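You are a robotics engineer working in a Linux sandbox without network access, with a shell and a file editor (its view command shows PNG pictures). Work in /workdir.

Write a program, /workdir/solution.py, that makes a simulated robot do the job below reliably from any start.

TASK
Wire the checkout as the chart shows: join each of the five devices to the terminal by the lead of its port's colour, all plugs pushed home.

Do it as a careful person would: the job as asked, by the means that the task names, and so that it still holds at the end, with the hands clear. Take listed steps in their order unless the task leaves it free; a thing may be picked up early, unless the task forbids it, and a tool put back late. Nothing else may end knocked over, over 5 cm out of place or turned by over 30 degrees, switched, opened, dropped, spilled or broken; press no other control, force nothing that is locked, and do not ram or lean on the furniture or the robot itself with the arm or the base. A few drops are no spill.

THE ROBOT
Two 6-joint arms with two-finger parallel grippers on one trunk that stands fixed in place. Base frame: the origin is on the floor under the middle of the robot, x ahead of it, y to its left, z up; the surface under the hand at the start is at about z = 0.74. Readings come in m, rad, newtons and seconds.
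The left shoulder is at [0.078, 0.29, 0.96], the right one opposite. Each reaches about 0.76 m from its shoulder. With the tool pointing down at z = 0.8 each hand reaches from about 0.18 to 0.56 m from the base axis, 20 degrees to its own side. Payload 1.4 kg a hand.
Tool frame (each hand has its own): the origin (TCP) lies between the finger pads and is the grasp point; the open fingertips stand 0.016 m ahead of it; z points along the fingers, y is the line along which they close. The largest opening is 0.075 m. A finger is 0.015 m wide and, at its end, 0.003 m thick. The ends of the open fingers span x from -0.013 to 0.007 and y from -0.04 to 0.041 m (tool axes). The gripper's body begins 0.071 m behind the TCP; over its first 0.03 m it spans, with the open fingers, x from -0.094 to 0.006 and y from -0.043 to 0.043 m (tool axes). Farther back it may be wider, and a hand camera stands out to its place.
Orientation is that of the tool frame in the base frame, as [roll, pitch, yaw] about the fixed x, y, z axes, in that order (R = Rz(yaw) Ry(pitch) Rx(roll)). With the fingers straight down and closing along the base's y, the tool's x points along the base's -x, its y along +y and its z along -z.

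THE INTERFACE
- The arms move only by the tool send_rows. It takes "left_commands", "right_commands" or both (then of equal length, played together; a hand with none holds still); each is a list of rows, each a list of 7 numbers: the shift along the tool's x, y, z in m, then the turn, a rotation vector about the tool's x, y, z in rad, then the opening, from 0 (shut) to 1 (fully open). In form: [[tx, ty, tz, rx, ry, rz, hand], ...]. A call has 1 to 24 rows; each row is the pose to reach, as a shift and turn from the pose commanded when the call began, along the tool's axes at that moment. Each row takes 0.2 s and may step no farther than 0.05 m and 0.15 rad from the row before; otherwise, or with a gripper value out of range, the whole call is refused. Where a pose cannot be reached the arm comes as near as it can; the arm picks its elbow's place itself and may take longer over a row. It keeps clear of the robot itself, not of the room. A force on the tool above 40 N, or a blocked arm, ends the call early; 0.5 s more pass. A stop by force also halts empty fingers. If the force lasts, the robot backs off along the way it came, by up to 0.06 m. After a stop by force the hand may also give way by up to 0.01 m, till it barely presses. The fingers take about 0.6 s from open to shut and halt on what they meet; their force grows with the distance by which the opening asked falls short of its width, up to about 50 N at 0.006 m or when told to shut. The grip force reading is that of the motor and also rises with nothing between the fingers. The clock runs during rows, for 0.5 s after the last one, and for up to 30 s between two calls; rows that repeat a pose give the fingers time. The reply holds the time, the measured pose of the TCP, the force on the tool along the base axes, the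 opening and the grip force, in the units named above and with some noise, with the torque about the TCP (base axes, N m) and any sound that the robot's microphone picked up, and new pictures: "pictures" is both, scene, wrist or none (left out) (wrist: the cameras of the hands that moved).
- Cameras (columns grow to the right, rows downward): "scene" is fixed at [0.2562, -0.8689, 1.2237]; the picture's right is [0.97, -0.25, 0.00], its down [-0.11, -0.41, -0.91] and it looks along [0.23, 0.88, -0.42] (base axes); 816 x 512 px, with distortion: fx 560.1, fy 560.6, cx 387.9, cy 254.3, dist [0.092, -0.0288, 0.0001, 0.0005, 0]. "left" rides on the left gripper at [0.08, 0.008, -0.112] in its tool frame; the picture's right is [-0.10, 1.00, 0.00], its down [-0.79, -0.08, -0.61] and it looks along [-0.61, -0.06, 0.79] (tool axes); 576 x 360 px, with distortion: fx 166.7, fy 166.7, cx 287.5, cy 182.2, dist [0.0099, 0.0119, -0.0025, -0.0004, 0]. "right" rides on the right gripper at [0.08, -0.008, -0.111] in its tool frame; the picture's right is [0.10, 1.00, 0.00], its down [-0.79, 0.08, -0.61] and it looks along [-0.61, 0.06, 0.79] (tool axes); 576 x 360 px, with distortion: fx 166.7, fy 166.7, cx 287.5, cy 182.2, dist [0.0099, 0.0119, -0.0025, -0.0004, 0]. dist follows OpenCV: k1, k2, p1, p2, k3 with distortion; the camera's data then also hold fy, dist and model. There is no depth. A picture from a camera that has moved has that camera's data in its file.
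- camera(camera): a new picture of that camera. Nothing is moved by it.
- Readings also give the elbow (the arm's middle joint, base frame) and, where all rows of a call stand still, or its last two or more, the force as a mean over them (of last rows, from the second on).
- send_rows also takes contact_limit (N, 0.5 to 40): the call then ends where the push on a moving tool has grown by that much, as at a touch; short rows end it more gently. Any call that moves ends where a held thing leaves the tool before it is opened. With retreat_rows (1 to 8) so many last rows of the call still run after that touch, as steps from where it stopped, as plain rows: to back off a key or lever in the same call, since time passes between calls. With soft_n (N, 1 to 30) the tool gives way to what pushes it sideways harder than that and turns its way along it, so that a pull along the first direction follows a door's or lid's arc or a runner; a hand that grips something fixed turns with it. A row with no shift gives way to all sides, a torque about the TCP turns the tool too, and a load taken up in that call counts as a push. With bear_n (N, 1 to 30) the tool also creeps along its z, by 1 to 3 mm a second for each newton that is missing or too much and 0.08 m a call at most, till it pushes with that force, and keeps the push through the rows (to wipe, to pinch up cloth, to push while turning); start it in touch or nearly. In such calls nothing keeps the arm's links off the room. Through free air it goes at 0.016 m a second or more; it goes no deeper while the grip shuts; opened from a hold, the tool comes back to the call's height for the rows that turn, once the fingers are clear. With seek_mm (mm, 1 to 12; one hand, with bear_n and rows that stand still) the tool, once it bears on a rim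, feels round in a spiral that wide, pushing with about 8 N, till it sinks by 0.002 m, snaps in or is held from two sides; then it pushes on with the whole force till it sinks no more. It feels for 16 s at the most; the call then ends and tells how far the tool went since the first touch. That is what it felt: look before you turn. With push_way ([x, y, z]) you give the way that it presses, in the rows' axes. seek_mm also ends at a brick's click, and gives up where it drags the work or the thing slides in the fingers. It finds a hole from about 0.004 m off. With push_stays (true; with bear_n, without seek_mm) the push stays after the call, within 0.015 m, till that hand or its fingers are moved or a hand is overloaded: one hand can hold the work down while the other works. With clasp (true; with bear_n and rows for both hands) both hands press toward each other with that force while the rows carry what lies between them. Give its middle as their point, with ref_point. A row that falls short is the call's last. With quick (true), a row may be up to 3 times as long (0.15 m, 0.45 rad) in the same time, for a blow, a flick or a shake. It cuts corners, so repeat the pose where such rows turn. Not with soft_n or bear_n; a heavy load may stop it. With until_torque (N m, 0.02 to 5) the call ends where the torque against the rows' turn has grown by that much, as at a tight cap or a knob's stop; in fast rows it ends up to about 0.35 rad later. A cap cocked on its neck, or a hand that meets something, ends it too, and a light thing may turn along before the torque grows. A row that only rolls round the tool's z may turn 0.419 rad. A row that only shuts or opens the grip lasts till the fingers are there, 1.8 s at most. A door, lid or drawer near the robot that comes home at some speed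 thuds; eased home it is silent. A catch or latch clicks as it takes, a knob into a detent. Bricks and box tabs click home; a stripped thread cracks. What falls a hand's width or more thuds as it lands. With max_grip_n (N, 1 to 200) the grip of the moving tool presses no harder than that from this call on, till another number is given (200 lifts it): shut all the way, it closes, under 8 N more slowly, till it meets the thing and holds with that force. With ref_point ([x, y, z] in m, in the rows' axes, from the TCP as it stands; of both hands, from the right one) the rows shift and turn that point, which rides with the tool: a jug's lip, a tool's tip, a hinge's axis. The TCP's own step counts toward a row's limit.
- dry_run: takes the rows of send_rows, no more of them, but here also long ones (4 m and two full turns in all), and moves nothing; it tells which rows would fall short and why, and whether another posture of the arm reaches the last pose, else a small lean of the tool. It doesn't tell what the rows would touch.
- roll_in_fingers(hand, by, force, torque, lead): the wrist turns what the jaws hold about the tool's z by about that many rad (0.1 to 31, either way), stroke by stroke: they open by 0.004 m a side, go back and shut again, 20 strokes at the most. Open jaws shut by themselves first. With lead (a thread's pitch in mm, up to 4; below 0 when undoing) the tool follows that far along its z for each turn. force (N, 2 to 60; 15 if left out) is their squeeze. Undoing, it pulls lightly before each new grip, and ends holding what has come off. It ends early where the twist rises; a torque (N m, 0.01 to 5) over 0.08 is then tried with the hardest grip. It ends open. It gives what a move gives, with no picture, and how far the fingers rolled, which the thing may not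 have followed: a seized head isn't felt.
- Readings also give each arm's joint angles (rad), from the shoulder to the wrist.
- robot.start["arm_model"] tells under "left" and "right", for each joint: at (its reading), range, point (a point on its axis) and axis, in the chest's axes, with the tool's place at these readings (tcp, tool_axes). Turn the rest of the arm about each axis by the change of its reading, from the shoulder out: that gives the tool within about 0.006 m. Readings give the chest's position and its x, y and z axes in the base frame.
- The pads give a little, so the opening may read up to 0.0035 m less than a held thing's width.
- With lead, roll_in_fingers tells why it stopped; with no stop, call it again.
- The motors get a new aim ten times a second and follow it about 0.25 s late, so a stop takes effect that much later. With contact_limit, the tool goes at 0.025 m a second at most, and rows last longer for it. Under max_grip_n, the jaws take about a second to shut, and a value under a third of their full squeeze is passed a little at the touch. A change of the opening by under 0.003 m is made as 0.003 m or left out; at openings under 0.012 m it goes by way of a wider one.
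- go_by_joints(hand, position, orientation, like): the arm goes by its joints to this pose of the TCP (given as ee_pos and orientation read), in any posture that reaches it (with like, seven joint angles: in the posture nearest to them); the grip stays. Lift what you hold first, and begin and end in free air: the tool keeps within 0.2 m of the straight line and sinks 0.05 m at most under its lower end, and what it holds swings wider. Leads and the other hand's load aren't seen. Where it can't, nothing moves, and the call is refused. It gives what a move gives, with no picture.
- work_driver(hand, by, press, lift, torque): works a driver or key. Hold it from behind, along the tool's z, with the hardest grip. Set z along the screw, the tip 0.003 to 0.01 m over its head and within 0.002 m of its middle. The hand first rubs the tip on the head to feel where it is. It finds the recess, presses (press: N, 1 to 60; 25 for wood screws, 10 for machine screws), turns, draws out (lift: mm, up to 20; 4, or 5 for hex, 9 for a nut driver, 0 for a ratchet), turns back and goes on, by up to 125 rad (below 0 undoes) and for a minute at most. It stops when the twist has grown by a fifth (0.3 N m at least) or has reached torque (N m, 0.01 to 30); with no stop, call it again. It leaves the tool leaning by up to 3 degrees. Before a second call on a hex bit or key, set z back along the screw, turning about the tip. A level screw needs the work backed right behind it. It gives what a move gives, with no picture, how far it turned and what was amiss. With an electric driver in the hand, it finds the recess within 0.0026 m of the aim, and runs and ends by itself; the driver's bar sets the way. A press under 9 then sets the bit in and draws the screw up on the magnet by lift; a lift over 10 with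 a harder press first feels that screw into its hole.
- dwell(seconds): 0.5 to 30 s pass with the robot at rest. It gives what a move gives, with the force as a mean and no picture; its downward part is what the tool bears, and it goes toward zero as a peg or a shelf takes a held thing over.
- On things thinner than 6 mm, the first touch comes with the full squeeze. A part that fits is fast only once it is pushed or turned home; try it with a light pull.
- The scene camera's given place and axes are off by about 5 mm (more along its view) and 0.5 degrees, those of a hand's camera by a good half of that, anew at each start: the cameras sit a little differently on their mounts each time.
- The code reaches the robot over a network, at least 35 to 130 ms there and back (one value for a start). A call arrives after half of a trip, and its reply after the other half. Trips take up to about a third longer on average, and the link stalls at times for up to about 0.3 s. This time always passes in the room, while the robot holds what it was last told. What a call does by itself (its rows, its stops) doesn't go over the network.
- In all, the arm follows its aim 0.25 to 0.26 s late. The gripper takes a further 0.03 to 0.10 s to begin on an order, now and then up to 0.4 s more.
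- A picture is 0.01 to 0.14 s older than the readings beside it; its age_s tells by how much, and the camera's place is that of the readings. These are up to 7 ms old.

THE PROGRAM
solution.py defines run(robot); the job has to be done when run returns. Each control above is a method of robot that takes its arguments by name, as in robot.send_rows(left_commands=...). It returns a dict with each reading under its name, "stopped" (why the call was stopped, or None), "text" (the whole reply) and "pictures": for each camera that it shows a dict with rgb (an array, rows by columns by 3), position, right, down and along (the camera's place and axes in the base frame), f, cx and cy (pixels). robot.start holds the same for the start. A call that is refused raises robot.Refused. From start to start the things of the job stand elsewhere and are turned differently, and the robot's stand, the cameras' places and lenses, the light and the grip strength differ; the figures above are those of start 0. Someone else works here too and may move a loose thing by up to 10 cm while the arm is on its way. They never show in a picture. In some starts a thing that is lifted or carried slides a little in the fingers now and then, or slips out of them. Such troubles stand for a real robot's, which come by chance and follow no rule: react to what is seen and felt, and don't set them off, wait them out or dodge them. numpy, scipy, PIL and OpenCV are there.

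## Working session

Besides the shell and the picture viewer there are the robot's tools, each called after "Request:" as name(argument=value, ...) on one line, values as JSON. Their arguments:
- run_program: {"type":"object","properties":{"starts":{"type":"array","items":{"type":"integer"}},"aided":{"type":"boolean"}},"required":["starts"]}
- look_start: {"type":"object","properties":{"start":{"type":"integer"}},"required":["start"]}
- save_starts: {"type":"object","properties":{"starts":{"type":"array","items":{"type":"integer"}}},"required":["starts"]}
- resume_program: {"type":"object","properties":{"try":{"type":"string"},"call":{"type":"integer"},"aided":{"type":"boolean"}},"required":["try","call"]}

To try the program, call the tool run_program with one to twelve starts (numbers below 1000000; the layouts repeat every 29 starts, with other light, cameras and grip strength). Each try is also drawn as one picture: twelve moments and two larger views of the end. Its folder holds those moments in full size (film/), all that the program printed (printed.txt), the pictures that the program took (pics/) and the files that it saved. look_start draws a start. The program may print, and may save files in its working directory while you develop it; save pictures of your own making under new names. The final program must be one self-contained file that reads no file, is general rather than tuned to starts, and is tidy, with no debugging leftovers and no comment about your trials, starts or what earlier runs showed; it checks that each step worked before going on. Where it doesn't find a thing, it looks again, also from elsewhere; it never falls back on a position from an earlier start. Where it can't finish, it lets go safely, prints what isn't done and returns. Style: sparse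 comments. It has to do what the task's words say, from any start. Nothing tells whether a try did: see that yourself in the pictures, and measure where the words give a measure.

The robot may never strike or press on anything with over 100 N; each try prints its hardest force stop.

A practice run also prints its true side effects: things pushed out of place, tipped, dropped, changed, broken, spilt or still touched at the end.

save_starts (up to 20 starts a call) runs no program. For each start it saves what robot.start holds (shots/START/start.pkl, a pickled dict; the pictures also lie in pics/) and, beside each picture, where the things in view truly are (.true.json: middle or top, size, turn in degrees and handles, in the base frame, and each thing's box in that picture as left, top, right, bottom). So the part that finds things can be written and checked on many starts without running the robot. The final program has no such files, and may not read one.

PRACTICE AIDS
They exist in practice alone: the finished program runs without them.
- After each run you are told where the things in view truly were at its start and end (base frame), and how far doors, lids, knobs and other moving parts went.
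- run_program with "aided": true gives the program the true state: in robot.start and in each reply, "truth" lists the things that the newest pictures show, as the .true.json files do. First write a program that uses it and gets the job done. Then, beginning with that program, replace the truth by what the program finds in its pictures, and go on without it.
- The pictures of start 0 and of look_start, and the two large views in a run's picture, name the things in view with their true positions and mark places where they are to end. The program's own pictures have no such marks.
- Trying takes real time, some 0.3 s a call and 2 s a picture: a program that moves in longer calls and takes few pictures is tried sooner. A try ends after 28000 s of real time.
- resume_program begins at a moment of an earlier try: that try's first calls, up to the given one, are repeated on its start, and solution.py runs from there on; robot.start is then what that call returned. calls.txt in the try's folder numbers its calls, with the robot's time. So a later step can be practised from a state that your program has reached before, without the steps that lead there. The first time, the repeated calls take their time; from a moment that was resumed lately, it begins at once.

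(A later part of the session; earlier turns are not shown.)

```bash
cd /workdir && cat src/b_view.py
```

```text
def tint(rgb, colour):
    """How strongly white-balanced pixels show a colour; about 0 on the table and on dark things."""
    r, g, b = rgb[..., 0], rgb[..., 1], rgb[..., 2]
    if colour == "red":
        return r - 1.7 * np.maximum(g, b)
    if colour == "green":
        return g - 1.12 * np.maximum(1.1 * r, b)
    if colour == "blue":
        return b - 1.1 * np.maximum(r, g)
    if colour == "yellow":
        return np.minimum(np.minimum(r, g) - 1.3 * b, 4 * (g - 0.63 * r))
    return np.minimum(3 * (r - 0.83 * g), 3 * np.minimum(g, b) - 2 * r)


def colour_of(patch):
    rgb = patch.mean((0, 1))
    strength = [tint(rgb, colour) / (rgb.max() + 10) for colour in COLOURS[:4]]
    return COLOURS[int(np.argmax(strength))] if max(strength) > 0.12 else "white"


def peak(score):
    """Row, column and value of a map's inner maximum, to a fraction of a cell."""
    i, j = np.unravel_index(score.argmax(), score.shape)
    if not (0 < i < score.shape[0] - 1 and 0 < j < score.shape[1] - 1):
        return 0, 0, 0
    di, dj = (0.5 * (a - c) / (a - 2 * b + c - 1e-12) for a, b, c in (score[i - 1:i + 2, j], score[i, j - 1:j + 2]))
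    return i + di, j + dj, score[i, j]


class View:
    """A wrist picture, with the arm's state at that time and the landmarks measured in it."""

    def __init__(self, arm, picture):
        self.arm, self.q, self.terms, self.opening = arm, arm.q, arm.terms, arm.opening
        self.focal = np.array([picture["f"], picture.get("fy", picture["f"])])
        self.centre = np.array([picture["cx"], picture["cy"]])
        self.dist = np.array(picture.get("dist", np.zeros(5)), float)
        self.rgb = np.asarray(picture["rgb"], np.float32)
        self.slack = np.zeros(6)
        self.loose = 1.0
        self.marks = []
        self.place()

    def place(self):
        angles = self.q + self.terms @ self.arm.errors[:18] + self.slack
        self.tcp, self.tool, self.axes, self.pivots = self.arm.chain(angles)
        self.eye, self.R = self.arm.camera(angles)

    def project(self, points):
        x = (points - self.eye) @ self.R
        a, b = (np.clip(x[..., i] / np.maximum(x[..., 2], 1e-3), -4, 4) for i in (0, 1))
        k1, k2, p1, p2, k3 = self.dist
        r2 = a * a + b * b
        near = np.minimum(r2, 4.5)
        gain = 1 + near * (k1 + near * (k2 + near * k3))
        return self.centre + self.focal * np.stack([a * gain + 2 * p1 * a * b + p2 * (r2 + 2 * a * a),
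                                                    b * gain + p1 * (r2 + 2 * b * b) + 2 * p2 * a * b], -1)

    def rays(self, pixels):
        flat = ((np.reshape(pixels, (-1, 1, 2)) - self.centre) / self.focal).astype(float)
        flat = cv2.undistortPoints(flat, np.eye(3), self.dist)[:, 0]
        return np.c_[flat, np.ones(len(flat))] @ self.R.T

    def on_level(self, pixels, z):
        rays = self.rays(pixels)
        return self.eye + rays * ((z - self.eye[2]) / np.minimum(rays[:, 2:], -1e-3))

    def sees(self, points):
        """Whether points are in the picture and clear of the gripper."""
        pixels = self.project(points)
        inside = np.all((pixels > 2) & (pixels < np.array(self.rgb.shape[1::-1]) - 3), -1)
        across, below = np.moveaxis(pixels - self.project(self.tcp + 0.016 * self.tool[:, 2]), -1, 0)
        across = across + 0.1 * self.arm.side * below
        hidden = (below > -8) & (np.abs(across) < 8 + 600 * self.opening + np.minimum(0.75 * below, 75))
        return inside & ~hidden

    def sample(self, points, image=None):
        pixels = self.project(points).astype(np.float32)
        return cv2.remap(self.rgb if image is None else image, pixels[..., 0], pixels[..., 1],
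                         cv2.INTER_LINEAR, borderMode=cv2.BORDER_REPLICATE)

    def upright(self, middle, along, width, height, cell=0.0005):
        """Points of an upright patch, given its half sizes."""
        y, z = (np.arange(-round(half / cell), round(half / cell) + 1) * cell for half in (width, height))
        return middle + y[None, :, None] * along + z[:, None, None] * UP

    def grain(self, point, along):
        """The size of a pixel on an upright face at a point, sideways and upward."""
        here, *others = self.project(point + 0.001 * np.array([0 * UP, along, UP]))
        return 0.001 * np.linalg.norm(np.linalg.pinv((others - here).T), axis=1)

    def patches(self):
        """Coloured patches of a plate's size with a dull middle, as (colour, pixel, point at the ports' height)."""
        found = []
        for colour in COLOURS[:4]:
            strength = tint(self.rgb, colour)
            mask = ndimage.gaussian_filter(strength / (self.rgb.max(2) + 15), 0.7) > 0.11
            for outline in cv2.findContours(mask.astype(np.uint8), cv2.RETR_EXTERNAL, cv2.CHAIN_APPROX_NONE)[0]:
                m = cv2.moments(outline)
                if m["m00"] < 20 or m["m00"] < 0.82 * cv2.contourArea(cv2.convexHull(outline)):
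                    continue
                pixel = np.array([m["m10"], m["m01"]]) / m["m00"]
                point = self.on_level(pixel, PORT_Z)[0]
                area = 4 * np.prod(PLATE / self.grain(point, self.tool[:, 1]))
                x, y, w, h = cv2.boundingRect(outline)
                middle = cv2.getRectSubPix(strength, (1, 1), tuple(pixel))[0, 0]
                dull = middle < 0.8 * np.percentile(strength[y:y + h, x:x + w], 90)
                if dull and 0.25 < m["m00"] / area < 1.8 and np.linalg.norm(point - self.eye) < 0.7:
                    found.append((colour, pixel, point))
        return found

    def plate(self, middle, along, colour, reach):
        """Fit a blurred plate with its hole near a point. Gives its middle and the share of the patch explained."""
        points = self.upright(middle, along, 0.017 + reach, 0.014 + reach)
        patch = self.sample(points)
        if colour != "white":
            patch = patch - 0.8 * patch.mean(2, keepdims=True)
        y, z = np.meshgrid(np.arange(-34, 35) * 0.0005, np.arange(-28, 29) * 0.0005)
        blur = 1.27 * self.grain(middle, along)

        def box(half):
            return np.prod([special.erf((x + h) / s) - special.erf((x - h) / s)
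                            for x, h, s in zip((y, z), half, blur)], 0) / 4

        basis, mix = np.linalg.qr(np.stack([np.ones_like(y), box(PLATE), box(HOLE[colour])], -1).reshape(-1, 3))
        basis = basis.T.reshape(3, *y.shape).astype(np.float32)
        parts = np.array([[cv2.matchTemplate(channel, shape, cv2.TM_CCORR) for channel in cv2.split(patch)]
                          for shape in basis])
        total = cv2.matchTemplate((patch ** 2).sum(2), np.ones(y.shape, np.float32), cv2.TM_CCORR)
        i, j, score = peak((parts[1:] ** 2).sum((0, 1)) / (total - (parts[0] ** 2).sum(0) + 1e4))
        _, plate, hole = np.linalg.solve(mix, parts[:, :, int(i + 0.5), int(j + 0.5)])
        if plate @ hole > 0 or colour == "white" and plate.sum() < 0:
            score = 0
        return middle + (j * 0.0005 - reach) * along + (i * 0.0005 - reach) * UP, score

    def label(self, middle, along, reach=0.0):
        return self.sample(self.upright(middle, along, 0.016 + reach, 0.008 + reach)).mean(2)


class Port:
    def __init__(self, colour):
        self.colour = colour
        self.label, self.label_grain = None, np.inf
        self.seen, self.filled = 0, False


class Row:
    """The ports. Their line and places are fitted together with the errors of both arms."""

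    def __init__(self, arms):
        self.arms, self.ports, self.views = arms, [], []
        self.yaw, self.distance, self.places = 0.0, 0.5, np.zeros(0)

    @property
    def inward(self):
        return heading(self.yaw)

    @property
    def along(self):
        return heading(self.yaw + np.pi / 2)

    def point(self, place, depth, z):
        return place * self.along + (self.distance - depth) * self.inward + z * UP

    def spot(self, point):
        """A point's place along the row and its depth in front of the ports."""
        return np.stack([point @ self.along, self.distance - point @ self.inward], -1)

    def place(self, port):
        return self.places[self.ports.index(port)]

    def middle(self, port):
        return self.point(self.place(port), 0, PORT_Z)

    def of_colour(self, colour):
        return sorted((port for port in self.ports if port.colour == colour), key=self.place)

    def begin(self, view):
        """Start the row from the longest line of coloured patches in a view."""
        patches = view.patches()
        points = np.array([patch[2] for patch in patches])
        lines = [np.abs((points - a) @ np.cross(b - a, UP)) < 0.005 * np.linalg.norm(b - a)
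                 for a in points for b in points if np.linalg.norm(b - a) > 0.06]
        best = np.flatnonzero(max(lines, key=np.sum, default=[]))
        if len(best) < 4:
            return False
        normal = np.linalg.svd(points[best, :2] - points[best, :2].mean(0))[2][1]
        self.yaw = np.arctan2(*(normal * np.sign(normal @ (points[best[0]] - view.eye)[:2]))[::-1])
        self.distance = np.mean(points[best] @ self.inward)
        self.ports, self.places = [Port(patches[i][0]) for i in best], points[best] @ self.along
        self.views, view.marks = [view], [(port, 0.0, patches[i][1], 1.0) for port, i in zip(self.ports, best)]
        return True

    def discover(self, view):
        """Add the plates on the row's line that are not known yet."""
        for place in view.eye @ self.along + np.arange(-0.3, 0.3, 0.01):
            point = self.point(place, 0, PORT_Z)
            patch = view.upright(0 * UP, self.along, 0.008, 0.008, 0.004)
            if (np.any(np.abs(self.places - place) < 0.026) or not view.sees(point + 1.8 * patch).all()
                    or view.grain(point, self.along).max() > 0.0028):
                continue
            colour = colour_of(view.sample(point + patch))
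            middle, score = view.plate(point, self.along, colour, 0.007)
            if (score > GOOD_PLATE[colour == "white"] and abs(middle[2] - PORT_Z) < 0.004
                    and colour == colour_of(view.sample(middle + patch))):
                self.ports.append(Port(colour))
                self.places = np.r_[self.places, middle @ self.along]
                view.marks.append((self.ports[-1], 0.0, view.project(middle), 0.5))

    def prune(self):
        """Keep the two best attested ports of each colour. Tells whether all ten are there."""
        keep = [port for colour in COLOURS for port in sorted(self.of_colour(colour), key=lambda p: -p.seen)[:2]
                if port.seen > 1]
        self.places, self.ports = np.array([self.place(port) for port in keep]), keep
        for view in self.views:
            view.marks = [mark for mark in view.marks if mark[0] in keep and mark[3] < 1]
        return len(keep) == 2 * len(COLOURS)

    def match_roughly(self, view):
        """Pair patches with ports by the shift in the picture on which most of them agree."""
        pairs = [(port, pixel, pixel - view.project(self.middle(port)))
                 for colour, pixel, _ in view.patches() for port in self.of_colour(colour)]
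        pairs = [pair for pair in pairs if np.linalg.norm(pair[2]) < 50]
        groups = [[other for other in pairs if np.linalg.norm(other[2] - pair[2])
                   < 3 + 0.2 * np.linalg.norm(other[1] - pair[1])] for pair in pairs]
        best = max(groups, key=lambda g: len({p[0] for p in g}) - 0.02 * np.linalg.norm(g[0][2]), default=[])
        view.marks = [(port, 0.0, pixel, 1.0) for port, pixel, _ in best] if len(best) >= 3 else []

    def measure(self, view, reach):
        """Measure the free plates and the labels above all plates."""
        marks = []
        corners = np.array([y * self.along + z * UP for y in (-0.016, 0.016) for z in (-0.009, 0.009)])
        for port in self.ports:
            middle = self.middle(port)
            grain = view.grain(middle, self.along).max()
            if grain > 0.0036:
                continue
            above, clear = middle + LABEL * UP, view.sees(middle + LABEL * UP + corners).all()
            if port.label is not None and clear and grain < 0.0028:
                z, y, score = peak(cv2.matchTemplate(view.label(above, self.along, reach), port.label,
                                                     cv2.TM_CCOEFF_NORMED))
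                if score > 0.8:
                    found = above + (y * 0.0005 - reach) * self.along + (z * 0.0005 - reach) * UP
                    marks.append((port, LABEL, view.project(found), 0.3))
            if not port.filled and view.sees(middle + corners).all():
                found, score = view.plate(middle, self.along, port.colour, reach)
                if score > GOOD_PLATE[port.colour == "white"]:
                    port.seen += 1
                    marks.append((port, 0.0, view.project(found), 0.25 if score > 0.9 else 0.4))
                    if clear and grain < 0.9 * port.label_grain and np.linalg.norm(found - middle) < 0.001:
                        port.label, port.label_grain = view.label(found + LABEL * UP, self.along), grain
        view.marks = marks + [old for old in view.marks if old[3] >= 1 and all(old[0] is not new[0] for new in marks)]

    def register(self, view, rough=False):
        """Take a view into the fit. Tells whether it showed enough landmarks."""
        self.views.append(view)
        if rough:
            self.match_roughly(view)
            self.adjust(8)
        for reach in (0.007, 0.003):
            self.measure(view, reach)
            self.adjust(3 if rough else 1)
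        view.arm.slack = view.slack
        counter = self.point(view.eye @ self.along + np.linspace(-0.25, 0.25, 40)[:, None, None],
                             np.linspace(0.01, 0.2, 20)[:, None], TABLE)
        if view.sees(counter).sum() > 100:
            colour = np.median(view.sample(counter)[view.sees(counter)], 0)
            view.rgb *= (COUNTER_RGB / colour).astype(np.float32)
        return len({mark[0] for mark in view.marks}) >= 3

    def adjust(self, rounds=2):
        """Robust Gauss-Newton steps; each view has some slack of its own in the joints."""
        for _ in range(rounds):
            values = np.r_[self.arms[0].errors, self.arms[1].errors, self.yaw, self.distance, self.places]
            prior = np.r_[ARM_SPREAD, ARM_SPREAD, np.ones(len(values) - 48)] ** -2
            H = np.diag(prior)
            g = prior * np.r_[np.tile(ARM_MEAN, 2) - values[:48], np.zeros(len(values) - 48)]
            slacks = []
            for view in self.views:
                if not view.marks:
                    continue
                J, S, miss = self.linearise(view, len(values))
                own = (SLACK * view.loose) ** -2
                inverse = np.linalg.inv(S.T @ S + np.diag(own))
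                free, coupled = inverse @ (S.T @ miss - own * view.slack), inverse @ S.T @ J
                H += J.T @ (J - S @ coupled)
                g += J.T @ (miss - S @ free)
                slacks.append((view, free, coupled))
            step = np.linalg.solve(H, g)
            values += step
            self.arms[0].errors, self.arms[1].errors = values[:24], values[24:48]
            self.yaw, self.distance, self.places = values[48], values[49], values[50:]
            for view, free, coupled in slacks:
                view.slack = view.slack + free - coupled @ step
            for view in self.views:
                view.place()

    def linearise(self, view, size):
        """A view's weighted misses and their slopes by the shared values and by its slack."""
        ports, height, pixels, spread = map(np.array, zip(*view.marks))
        index = np.array([self.ports.index(port) for port in ports])
        points = self.point(self.places[index, None], 0, PORT_Z + height[:, None])
        at = view.project(points)
        slope = (view.project(points[:, None] + 1e-5 * np.eye(3)) - at[:, None]).transpose(0, 2, 1) / 1e-5
        weight = 1 / np.hypot(spread, 0.4 * np.linalg.norm(pixels - at, axis=1))
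        moves = np.zeros((len(index), size, 3))
        joints = -np.cross(view.axes, points[:, None] - view.pivots)
        first = 24 * self.arms.index(view.arm)
        moves[:, first:first + 18] = view.terms.T @ joints
        moves[:, first + 18:first + 21] = -np.cross(view.R.T, (points - view.eye)[:, None])
        moves[:, first + 21:first + 24] = -view.R.T
        moves[:, 48], moves[:, 49] = np.cross(UP, points), self.inward
        moves[np.arange(len(index)), 50 + index] = self.along
        slope = slope * weight[:, None, None]
        return ((slope @ moves.transpose(0, 2, 1)).reshape(-1, size),
                (slope @ joints.transpose(0, 2, 1)).reshape(-1, 6), ((pixels - at) * weight[:, None]).ravel())
```

```bash
cd /workdir && cat src/c_plug.py
```

```text
class Plug:
    """A plug's body: its middle, and axes that point to the tip, to its left and up."""

    def __init__(self, colour, middle, axes, score=0.0):
        self.colour, self.middle, self.axes, self.score = colour, middle, axes, score

    @property
    def yaw(self):
        return np.arctan2(self.axes[1, 0], self.axes[0, 0])

    @property
    def tip(self):
        return self.middle + self.axes[:, 0] * (BODY[0] + PIN[self.colour])


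def box_corners(half):
    return np.array([[x, y, z] for x in (-1, 1) for y in (-1, 1) for z in (-1, 1)]) * half


def plug_shape(yaw, lean):
    """A lying plug as it shows on a millimetre map of the counter, for a line of sight with that lean."""
    shape = np.zeros((71, 71), np.uint8)
    boot = np.vstack([box_corners([0, half, half]) - [x, 0, 0] for x, half in ((0.015, 0.0042), (0.025, 0.0028))])
    for part in (box_corners(BODY), boot, box_corners([0.005, 0.0018, 0.0018]) - [0.029, 0, 0]):
        part = part @ turn(yaw * UP).T
        flat = (part[:, :2] + part[:, 2:] * lean) * 1000 + 35
        cv2.fillConvexPoly(shape, cv2.convexHull(np.int32(flat * 16)), 255, cv2.LINE_AA, 4)
    return cv2.GaussianBlur(shape.astype(np.float32), (0, 0), 1.2)


def colour_mask(view, colour):
    """From 0 to 1: how surely each pixel belongs to a lead of that colour."""
    rgb = cv2.GaussianBlur(view.rgb, (0, 0), 0.6)
    return np.clip(tint(rgb, colour) / (rgb.max(2) + 25) / FULL_TINT[colour], 0, 1).astype(np.float32)


def find_plugs(view, row, colour):
    """The plugs of a colour that lie on the counter in a view, best first."""
    level = TABLE + BODY[2]
    x, y = np.meshgrid(*(np.arange(-340, 341) * 0.001 + centre for centre in view.eye[:2]))
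    ground = np.dstack([x, y, np.full(x.shape, level)])
    chart = view.sample(ground, colour_mask(view, colour))
    room = ndimage.gaussian_filter(ndimage.distance_transform_edt(chart > 0.5), 2)
    seated = [row.point(row.place(port), BODY[0], PORT_Z) for port in row.of_colour(colour) if port.filled]
    plugs = []
    for i, j in np.argwhere((room == ndimage.maximum_filter(room, 21)) & (room > 5) & (room < 18)):
        point = ground[i, j]
        lean = (point - view.eye)[:2] / (view.eye[2] - level)
        if min(i, j, 680 - i, 680 - j) < 48 or np.linalg.norm(lean) > 1.6 or not view.sees(point):
            continue
        if row.spot(point)[1] < 0.004 or any(
                np.linalg.norm(view.on_level(view.project(at), level)[0] - point) < 0.012 for at in seated):
            continue
        window = chart[i - 47:i + 48, j - 47:j + 48]
        score, (dj, di), yaw = max(
            (*cv2.minMaxLoc(cv2.matchTemplate(window, plug_shape(yaw, lean), cv2.TM_CCOEFF_NORMED))[1::2], yaw)
            for yaw in np.arange(-np.pi, np.pi, np.pi / 18))
        plug = Plug(colour, ground[i + di - 12, j + dj - 12], turn(yaw * UP), score)
        if score > 0.6:
            plug = fit_plug([view], plug, LYING)
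            if plug.score > 0.55 and view.sees(plug.middle + box_corners(BODY) @ plug.axes.T).all():
                plug.score *= score
                plugs.append(plug)
    plugs.sort(key=lambda plug: -plug.score)
    return [plug for i, plug in enumerate(plugs)
            if all(np.linalg.norm(plug.middle - other.middle) > 0.015 for other in plugs[:i])]


def outline_misses(view, plug, strength, reach):
    """Points of the body's outline, their outward directions in the picture, and where the edge is found."""
    corners = plug.middle + box_corners(BODY - ROUNDING) @ plug.axes.T
    pixels = view.project(corners)
    hull = cv2.convexHull(pixels.astype(np.float32), returnPoints=False)[:, 0]
    points, normals = [], []
    for a, b in zip(hull, np.roll(hull, -1)):
        edge = pixels[b] - pixels[a]
        count = int(np.linalg.norm(edge) / 1.5)
        for share in (np.arange(count) + 0.5) / max(count, 1):
            points.append(corners[a] + share * (corners[b] - corners[a]))
            normals.append(np.array([edge[1], -edge[0]]) / np.linalg.norm(edge))
    points, normals = np.array(points), np.array(normals)
    slope = (view.project(points[:, None] + 1e-5 * np.eye(3)) - view.project(points)[:, None]) / 1e-5
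    slope = np.einsum("nij,nj->ni", slope, normals)
    steps = np.arange(-reach - 1.5, reach + 1.6, 0.25)
    offsets = ROUNDING * np.linalg.norm(slope, axis=1)[:, None] + steps
    at = (view.project(points)[:, None] + offsets[..., None] * normals[:, None]).astype(np.float32)
    fall = -ndimage.gaussian_filter1d(cv2.remap(strength, at[..., 0], at[..., 1], cv2.INTER_CUBIC), 2.5, order=1)
    top = fall[:, 6:-6].argmax(1) + 6
    before, height, after = (fall[np.arange(len(top)), top + k] for k in (-1, 0, 1))
    miss = steps[top] + 0.125 * (before - after) / np.minimum(before - 2 * height + after, -1e-6)
    sharp = np.clip(height / max(np.percentile(height, 70), 1e-3), 0, 1) * (height >= np.maximum(before, after))
    return points, slope, miss, sharp * (sharp > 0.3)


def fit_plug(views, plug, spread):
    """Fit the body's outline. Spread says how far it may shift and turn in its own axes; the score is the share met."""
    strengths = [cv2.GaussianBlur(tint(view.rgb, plug.colour), (0, 0), 0.6) for view in views]
    fitted, change = plug, np.zeros(6)
    for reach in (4, 3, 2, 1.5, 1.5):
        points, slope, miss, sharp = (np.concatenate(part) for part in zip(
            *(outline_misses(view, fitted, strength, reach) for view, strength in zip(views, strengths))))
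        J = np.c_[slope @ plug.axes, np.cross(points - fitted.middle, slope) @ plug.axes]
        step = np.zeros(6)
        for _ in range(3):
            weight = (sharp / 0.5) ** 2 / (1 + ((miss - J @ step) / (0.3 * reach)) ** 2)
            step = np.linalg.solve((J.T * weight) @ J + np.diag(spread ** -2), J.T @ (weight * miss) - change / spread ** 2)
        change += step
        fitted = Plug(plug.colour, plug.middle + plug.axes @ change[:3], plug.axes @ turn(change[3:]),
                      np.mean((sharp > 0) & (np.abs(miss - J @ step) < 0.8)))
    return fitted
```

```bash
cd /workdir && cat src/d_job.py src/z_dev.py dev/e1.py dev/mk.sh dev/off.py
```

```text
def grasp_pose(middle, yaw, tilt=TILT):
    return middle - 0.009 * heading(yaw) + 0.010 * UP, hand_axes(yaw, tilt)


class Hold:
    """A plug in a hand, kept in the frame of that hand's camera."""

    def __init__(self, view, plug):
        self.arm, self.colour, self.width = view.arm, plug.colour, view.opening
        self.take(view, plug)

    def take(self, view, plug):
        self.middle, self.axes = (plug.middle - view.eye) @ view.R, view.R.T @ plug.axes

    def plug(self):
        eye, R = self.arm.camera(self.arm.angles())
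        return Plug(self.colour, eye + R @ self.middle, R @ self.axes)

    def pose_for(self, tip, axes):
        """The hand's pose that puts the plug's tip at a point, with these axes."""
        plug = self.plug()
        p, R = self.arm.pose()
        swing = axes @ plug.axes.T
        return tip + swing @ (p - plug.tip), swing @ R


class Job:
    def __init__(self, robot):
        self.arms = [Arm(robot, "left"), Arm(robot, "right")]
        self.row = Row(self.arms)
        self.plugs = {colour: [] for colour in COLOURS}
        self.active = None

    def travel(self, arm, p, R, height=0.85):
        """Move an empty hand over the leads to a pose, with the other one out of the way."""
        if arm is not self.active:
            self.active = arm
            self.stow(self.arms[arm is self.arms[0]])
        start, axes = arm.pose()
        if np.linalg.norm((p - start)[:2]) > 0.015 and start[2] < height - 0.01:
            arm.move(np.r_[start[:2], height], axes)
        if np.linalg.norm((p - start)[:2]) > 0.015 and p[2] < height - 0.01:
            arm.move(np.r_[p[:2], height], R)
        arm.move(p, R)

    def stow(self, arm):
        start, axes = arm.pose()
        rest = np.array([0.33, 0.36 * arm.side, 0.97])
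        if np.linalg.norm(start - rest) > 0.03:
            if start[2] < 0.9:
                arm.move(np.r_[start[:2], 0.92], axes)
            arm.move(rest, hand_axes(0.2 * arm.side, 0.35))

    def look(self, arm, rough=False):
        view = arm.picture()
        view.good = self.row.register(view, rough)
        note("look", view)  #D
        return view

    def best_arm(self, *poses):
        ease = [min(arm.ease(*pose) for pose in poses) for arm in self.arms]
        return self.arms[int(np.argmax(ease))], max(ease)

    def find_row(self):
        for radius, z in ((0.32, 0.88), (0.37, 0.87), (0.29, 0.84)):
            for arm, yaw in zip(self.arms * 2, (0.0, 0.0, 0.75, -0.75)):
                arm.grip = 0.0
                p = (radius + 0.07 * abs(yaw)) * heading(yaw + 0.2 * arm.side * (yaw == 0)) + z * UP
                self.travel(arm, p, hand_axes(yaw, 0.5))
                view = arm.picture()
                if self.row.begin(view):
                    return view
        raise Trouble("the ports were not found")

    def survey(self):
        """Find the ten ports, and let both arms learn their errors from them."""
        row = self.row
        first = self.find_row()
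        place = row.spot(first.tcp)[0]
        stands = [(0.0, 0.17, 0.85, 0.0, 0.55), (0.05, 0.14, 0.83, 0.3, 0.6), (0.12, 0.12, 0.86, -0.3, 0.4)]
        for arm in sorted(self.arms, key=lambda arm: arm is not first.arm):
            arm.grip = 0.0
            for shift, depth, z, yaw, tilt in stands:
                pose = self.reachable(arm, place + shift * arm.side, depth, z, yaw * arm.side, tilt)
                if pose:
                    self.travel(arm, *pose, height=z)
                    view = self.look(arm, rough=True)
                    if view.good:
                        row.discover(view)
        for lap in range(4):
            places = np.linspace(row.places.min() - 0.03, row.places.max() + 0.03, 5 + lap % 2)
            for i, place in enumerate(places if self.active.side < 0 else places[::-1]):
                yaw, tilt = 0.25 * (-1) ** (i + lap), 0.5 + 0.12 * (i % 2)
                arm = self.best_arm((row.point(place, 0.09, 0.82), hand_axes(row.yaw + yaw, tilt)))[0]
                pose = self.reachable(arm, place, 0.09, 0.82, yaw, tilt)
                if pose:
                    self.travel(arm, *pose, height=0.82)
                    row.discover(self.look(arm, rough=True))
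            for view in row.views:
                row.discover(view)
                row.measure(view, 0.004)
            complete = row.prune()
            row.adjust(3)
            if complete:
                return
        raise Trouble("not all ports were found")

    def reachable(self, arm, place, depth, z, yaw, tilt):
        """The pose in front of the row, or the nearest one along the row that the arm can take."""
        R = hand_axes(self.row.yaw + yaw, tilt)
        for shift in sorted(np.arange(-0.3, 0.31, 0.03), key=abs):
            p = self.row.point(place + shift, depth, z)
            if arm.ease(p, R) > 0.05:
                return p, R
        return None

    def scan(self, place, depth=0.15):
        """Look down on the counter and bring the list of loose plugs up to date."""
        row = self.row
        p, R = row.point(place, depth, 0.88), hand_axes(row.yaw, 0.25)
        arm, ease = self.best_arm((p, R))
        if self.active.ease(p, R) > 0.1:
            arm = self.active
        arm.grip = 0.0
        self.travel(arm, *self.reachable(arm, place, depth, 0.88, 0.0, 0.25))
        view = self.look(arm)
        self.note_plugs(view)
        return view

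    def note_plugs(self, view):
        for colour, known in self.plugs.items():
            found = find_plugs(view, self.row, colour)
            for plug in found:
                plug.score /= np.linalg.norm(plug.middle - view.eye)
            old = [plug for plug in known if np.linalg.norm((plug.middle - view.eye)[:2]) > 0.2
                   or not view.sees(plug.middle + 1.5 * box_corners(BODY)).all()]
            old = [plug for plug in old if all(np.linalg.norm(plug.middle - new.middle) > 0.02 for new in found)]
            loose = sum(not port.filled for port in self.row.of_colour(colour))
            self.plugs[colour] = (found + old)[:loose]
        note("plugs", self, view)  #D

    def pick(self, arm, plug, tilt=TILT):
        """Take a plug by the sides of its body."""
        row, colour = self.row, plug.colour
        arm.grip = 0.034 / 0.075
        for _ in range(4):
            p, R = grasp_pose(plug.middle, plug.yaw, tilt)
            self.travel(arm, p + 0.07 * UP, R, height=p[2] + 0.07)
            view = self.look(arm)
            near = [new for new in find_plugs(view, row, colour) if np.linalg.norm(new.middle - plug.middle) < 0.04]
            if not near:
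                raise Trouble(f"the {colour} plug is no longer where it was seen")
            old, plug = plug, near[0]
            if np.linalg.norm(plug.middle - old.middle) < 0.015 and abs(wrap(plug.yaw - old.yaw)) < 0.3:
                break
        p, R = grasp_pose(plug.middle, plug.yaw, tilt)
        arm.move(p + 0.022 * UP, R)
        arm.settle(p + 0.022 * UP, R, 0.003)
        plug = fit_plug([self.look(arm)], plug, LYING * [0.2, 0.5, 1, 1, 1, 0.3])
        note("low", plug)  #D
        if plug.score < 0.5:
            raise Trouble(f"the {colour} plug is no longer where it was seen")
        p, R = grasp_pose(plug.middle, plug.yaw, tilt)
        arm.move(p + 0.004 * UP, R, 0.01)
        arm.shift(p, R)
        if np.linalg.norm(arm.pose()[0] - p) > 0.002:
            arm.shift(p, R, 0.8)
        arm.set_grip(0.0)
        view = self.look(arm)
        note("shut", arm, p)  #D
        if not 0.0162 < arm.opening < 0.0188:
            raise Trouble(f"the {colour} plug was not gripped squarely")
        across = view.tool[:, 1]
        middle = plug.middle + across * ((view.tcp - plug.middle) @ across)
        plug = fit_plug([view], Plug(colour, middle, turn(np.arctan2(-across[0], across[1]) * UP)), GRIPPED)
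        hold = Hold(view, plug)
        note("hold", hold, plug)  #D
        return hold

    def check(self, hold):
        """Measure the held plug anew: it may have slid in the fingers."""
        view = self.look(hold.arm)
        plug = fit_plug([view], hold.plug(), CARRIED)
        note("check", hold, plug)  #D
        if abs(view.opening - hold.width) > 0.002 or plug.score < 0.4:
            raise Trouble(f"the {hold.colour} plug slipped from the fingers")
        hold.take(view, plug)

    def carry(self, hold, tip, yaw):
        """Bring the held plug over the others to above a point."""
        arm, row = hold.arm, self.row
        plug = hold.plug()
        height = PORT_Z + 0.026
        place, depth = row.spot(plug.tip)
        arm.move(*hold.pose_for(row.point(place, max(depth, 0.02), height), turn(plug.yaw * UP)), 0.02)
        arm.move(*hold.pose_for(np.r_[tip[:2], height], turn(yaw * UP)), 0.02)

    def insert(self, hold, port):
        arm, row = hold.arm, self.row
        self.carry(hold, row.point(row.place(port), 0.03, 0), row.yaw)
        self.check(hold)
        for attempt, aim in enumerate(AIMS):
            self.approach(hold, port, np.array(aim) / 1000)
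            if self.press(hold, port, np.array(aim) / 1000):
                return
        raise Trouble(f"the {hold.colour} plug did not go in")

    def offset(self, hold, port):
        """The plug's tip from the port's middle: inward, along the row and up."""
        return (hold.plug().tip - self.row.middle(port)) @ turn(self.row.yaw * UP)

    def toward(self, hold, port, offset):
        axes = turn(self.row.yaw * UP)
        return hold.pose_for(self.row.middle(port) + axes @ offset, axes)

    def approach(self, hold, port, aim):
        """Come up to the port in small forward steps, which keep the joints' friction on one side."""
        arm = hold.arm
        arm.move(*self.toward(hold, port, np.r_[-0.026, aim - [0, 0.002]]), 0.015)
        for gap in (0.02, 0.014, 0.009, 0.0055):
            arm.shift(*self.toward(hold, port, np.r_[-gap, aim]))
            note("step", self, hold, port)  #D
            if gap in (0.02, 0.0055):
                self.look(arm)
                note("step", self, hold, port)  #D
        for _ in range(8):
            offset = self.offset(hold, port)
            if np.abs(offset[1:] - aim).max() < 0.0005 and offset[0] > -0.003:
                break
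            arm.shift(*self.toward(hold, port, np.r_[min(offset[0] + 0.002, -0.0015), aim]), 0.7)
            note("step", self, hold, port)  #D

    def lean(self, hold, port, aim, ahead, force):
        """Move the tip on by a step, and add the joint lag that makes a force along the plug."""
        arm = hold.arm
        offset = self.offset(hold, port)
        q = arm.angles()
        target = arm.solve(*self.toward(hold, port, np.r_[offset[0] + ahead / 0.6, aim]), q)[0]
        push = arm.jacobian(q, hold.plug().tip)[:3].T @ self.row.inward * force / STIFFNESS
        command, arm.push = arm.command + 0.6 * (target - q) + push - arm.push, push
        reply = arm.play_out([command])
        note("lean", self, hold, port, force, reply)  #D
        return "snap" in reply["text"] or "click" in reply["text"]

    def press(self, hold, port, aim):
        """Push the plug on. Tells whether it went home; if not, it is drawn back."""
        arm = hold.arm
        force, last, home = 0.0, -1.0, False
        for _ in range(30):
            depth = self.offset(hold, port)[0]
            free = depth < -0.001 or depth < 0.001 and depth - last > 0.0004
            force, last = force + 1.5 * (not free), depth
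            home = self.lean(hold, port, aim, 0.0015 * free, force)
            if home or force > 22:
                break
            if force == 6:
                self.look(arm)
                note("step", self, hold, port)  #D
                if self.offset(hold, port)[0] < 0.0018:
                    break
        if home:
            self.lean(hold, port, aim, 0, force + 1.5)
            self.look(arm)
            note("step", self, hold, port)  #D
        arm.play_out([arm.command - arm.push * share for share in (0.5, 1.0)])
        arm.push = np.zeros(6)
        if home:
            self.look(arm)
            note("step", self, hold, port)  #D
            port.filled = True
        return home

    def let_go(self, arm):
        arm.command = arm.q.copy()
        arm.set_grip(0.026)
        p, R = arm.pose()
        back = np.cross(UP, R[:, 1])
        arm.move(p + 0.03 * UP + 0.004 * back, R, 0.01)
        arm.move(p + 0.07 * UP + 0.03 * back, R)


AIMS = [(0, 0), (0, 0), (0, -1.3), (0, 1.3), (1.3, 0), (-1.3, 0), (0, -2.5), (0, 2.5)]


import pickle, time, traceback
np.set_printoptions(precision=4, suppress=True, linewidth=170)
LOG = []
class Rec:
    def __init__(s, robot):
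        s.robot = robot; s.start = robot.start; LOG.append(robot.start); s.n = 0; s.last = robot.start; s.truth = robot.start.get('truth', [])
    def send_rows(s, **k):
        r = s.robot.send_rows(**k); s.n += 1; r['call'] = s.n; r['args'] = k; LOG.append(r); s.last = r
        if r.get('truth') and r.get('pictures'): s.truth = r['truth']
        if r['stopped']: print('  STOPPED', s.n, r['stopped'])
        return r
    def camera(s, **k):
        s.n += 1; r = s.robot.camera(**k); LOG.append(dict(call=s.n)); return r
def mm(x): return np.round(np.array(x) * 1000, 1)
def heard(r): return [l for l in r['text'].split('\n') if 'heard' in l]
def note(tag, *a):
    n = REC.n
    if tag == 'look':
        v = a[0]; v.call = n; v.reply = {k: x for k, x in REC.last.items() if k != 'pictures'}; v.command = v.arm.command; v.push = v.arm.push
        print(n, 'look', v.arm.name, len(v.marks), mm(v.slack))
    elif tag == 'plugs':
        j = a[0]; print(n, 'plugs', ' '.join(c[0] + ':' + ','.join('(%.0f %.0f %.0f)' % (*j.row.spot(p.middle) * 1000, np.degrees(wrap(p.yaw - j.row.yaw))) for p in ps) for c, ps in j.plugs.items()))
    elif tag == 'low': print(n, 'low', a[0].middle, round(np.degrees(a[0].yaw), 1), round(a[0].score, 2))
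    elif tag == 'shut': print(n, 'shut', mm(a[0].pose()[0] - a[1]), a[0].opening)
    elif tag in ('hold', 'check'):
        h, p = a; o = h.plug(); P, R = h.arm.pose()
        print(n, tag, 'moved', mm((p.middle - o.middle) @ o.axes), np.degrees(o.axes.T @ turn_between(o.axes, p.axes)).round(1), 'tip', mm((p.tip - o.tip) @ o.axes), 'score %.2f' % p.score, 'from tcp', mm((p.middle - P) @ p.axes), 'pitch %.1f' % np.degrees(p.axes[2, 0]))
    elif tag in ('step', 'lean'):
        j, h, port = a[:3]; e = np.degrees(turn_between(turn(j.row.yaw * UP), h.plug().axes)).round(1)
        print(n, ' ', tag, mm(j.offset(h, port)), e, *(('F', a[3], round(-h.arm.force @ j.row.inward, 1), heard(a[4])) if tag == 'lean' else ()))
    else: print(n, tag, *a)
def save(job):
    for a in job.arms: a.robot = None
    for v in job.row.views: v.rgb = v.rgb.astype(np.float16)
    def plain(o): return {k: x for k, x in o.__dict__.items() if k not in ('arm', 'marks', 'robot')}
    for r in LOG[1:]:
        for k, p in r.get('pictures', {}).items(): p['rgb'] = None
    pickle.dump(dict(log=LOG, arms=[plain(a) for a in job.arms], row=(job.row.yaw, job.row.distance, job.row.places), ports=[plain(p) for p in job.row.ports],
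        views=[dict(plain(v), side=v.arm.name, marks=[(job.row.ports.index(m[0]), *m[1:]) for m in v.marks]) for v in job.row.views]), open('log.pkl', 'wb'))
def run(robot):
    global REC
    REC = Rec(robot); job = Job(REC)
    try: main(job)
    except Exception: traceback.print_exc(); print(traceback.format_exc())
    print('cpu', time.process_time()); save(job)
def main(job):
    row = job.row
    job.survey()
    print('ports', [(p.colour, round(row.place(p), 4)) for p in row.ports], row.yaw, row.distance)
    for place in np.linspace(row.places.min(), row.places.max(), 3): job.scan(place)
    for colour in ('red', 'blue', 'white', 'yellow'):
        for k in (1, 0):
          for tr in range(2):
            try:
                ports = [p for p in row.of_colour(colour) if not p.filled]
                plugs = sorted(job.plugs[colour], key=lambda p: row.spot(p.middle)[0])
                if not plugs: print('no plug'); break
                port, plug = ports[-1], plugs[-1]
                arm, ease = job.best_arm(grasp_pose(plug.middle, plug.yaw), grasp_pose(row.point(row.place(port), 0.015, PORT_Z), row.yaw))
                print('====', colour, arm.name, ease)
                if ease < 0: break
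                job.insert(job.pick(arm, plug), port)
            except Trouble as e: print('TROUBLE', e)
            job.let_go(arm); job.scan(row.place(port) - 0.05); REC.camera(camera='scene')
            if port.filled: break
#!/bin/bash
cd /workdir; cat src/[a-e]_*.py src/z_dev.py $1 > solution.py; python3 -m py_compile solution.py
import sys,pickle,time,glob
for f in ('a_arm','b_view','c_plug'): exec(open(f'src/{f}.py').read())
np.set_printoptions(precision=4,suppress=True,linewidth=170)
class Rb:
    def __init__(s,st): s.start=st
def resid(row):
    o={0.0:[],LABEL:[]}
    for v in row.views:
        for i,h,px,sp in v.marks: o[h].append(px-v.project(row.middle(i)+h*UP))
    return {k:(len(x),np.median(np.abs(x),0)*1.48,np.std(x,0)) for k,x in o.items() if x}
def replay(d):
    L=pickle.load(open(d+'/log.pkl','rb')); rb=Rb(L[0])
    A=[Arm(rb,'left'),Arm(rb,'right')]; row=Row(A); n={'left':0,'right':0}
    for r in L[2:]:
        for a in A: a.read(r)
        for a in A:
            if a.name in r.get('pictures',{}):
                v=View(a,r['pictures'][a.name]); v.reply=r
                if not row.ports: row.begin(v); continue
                n[a.name]+=1
                if row.register(v,n[a.name]<5) and n[a.name]<12: row.discover(v)
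    print(row.prune(),resid(row)); row.adjust(); row.truth=L[0].get('truth')
    return row
```

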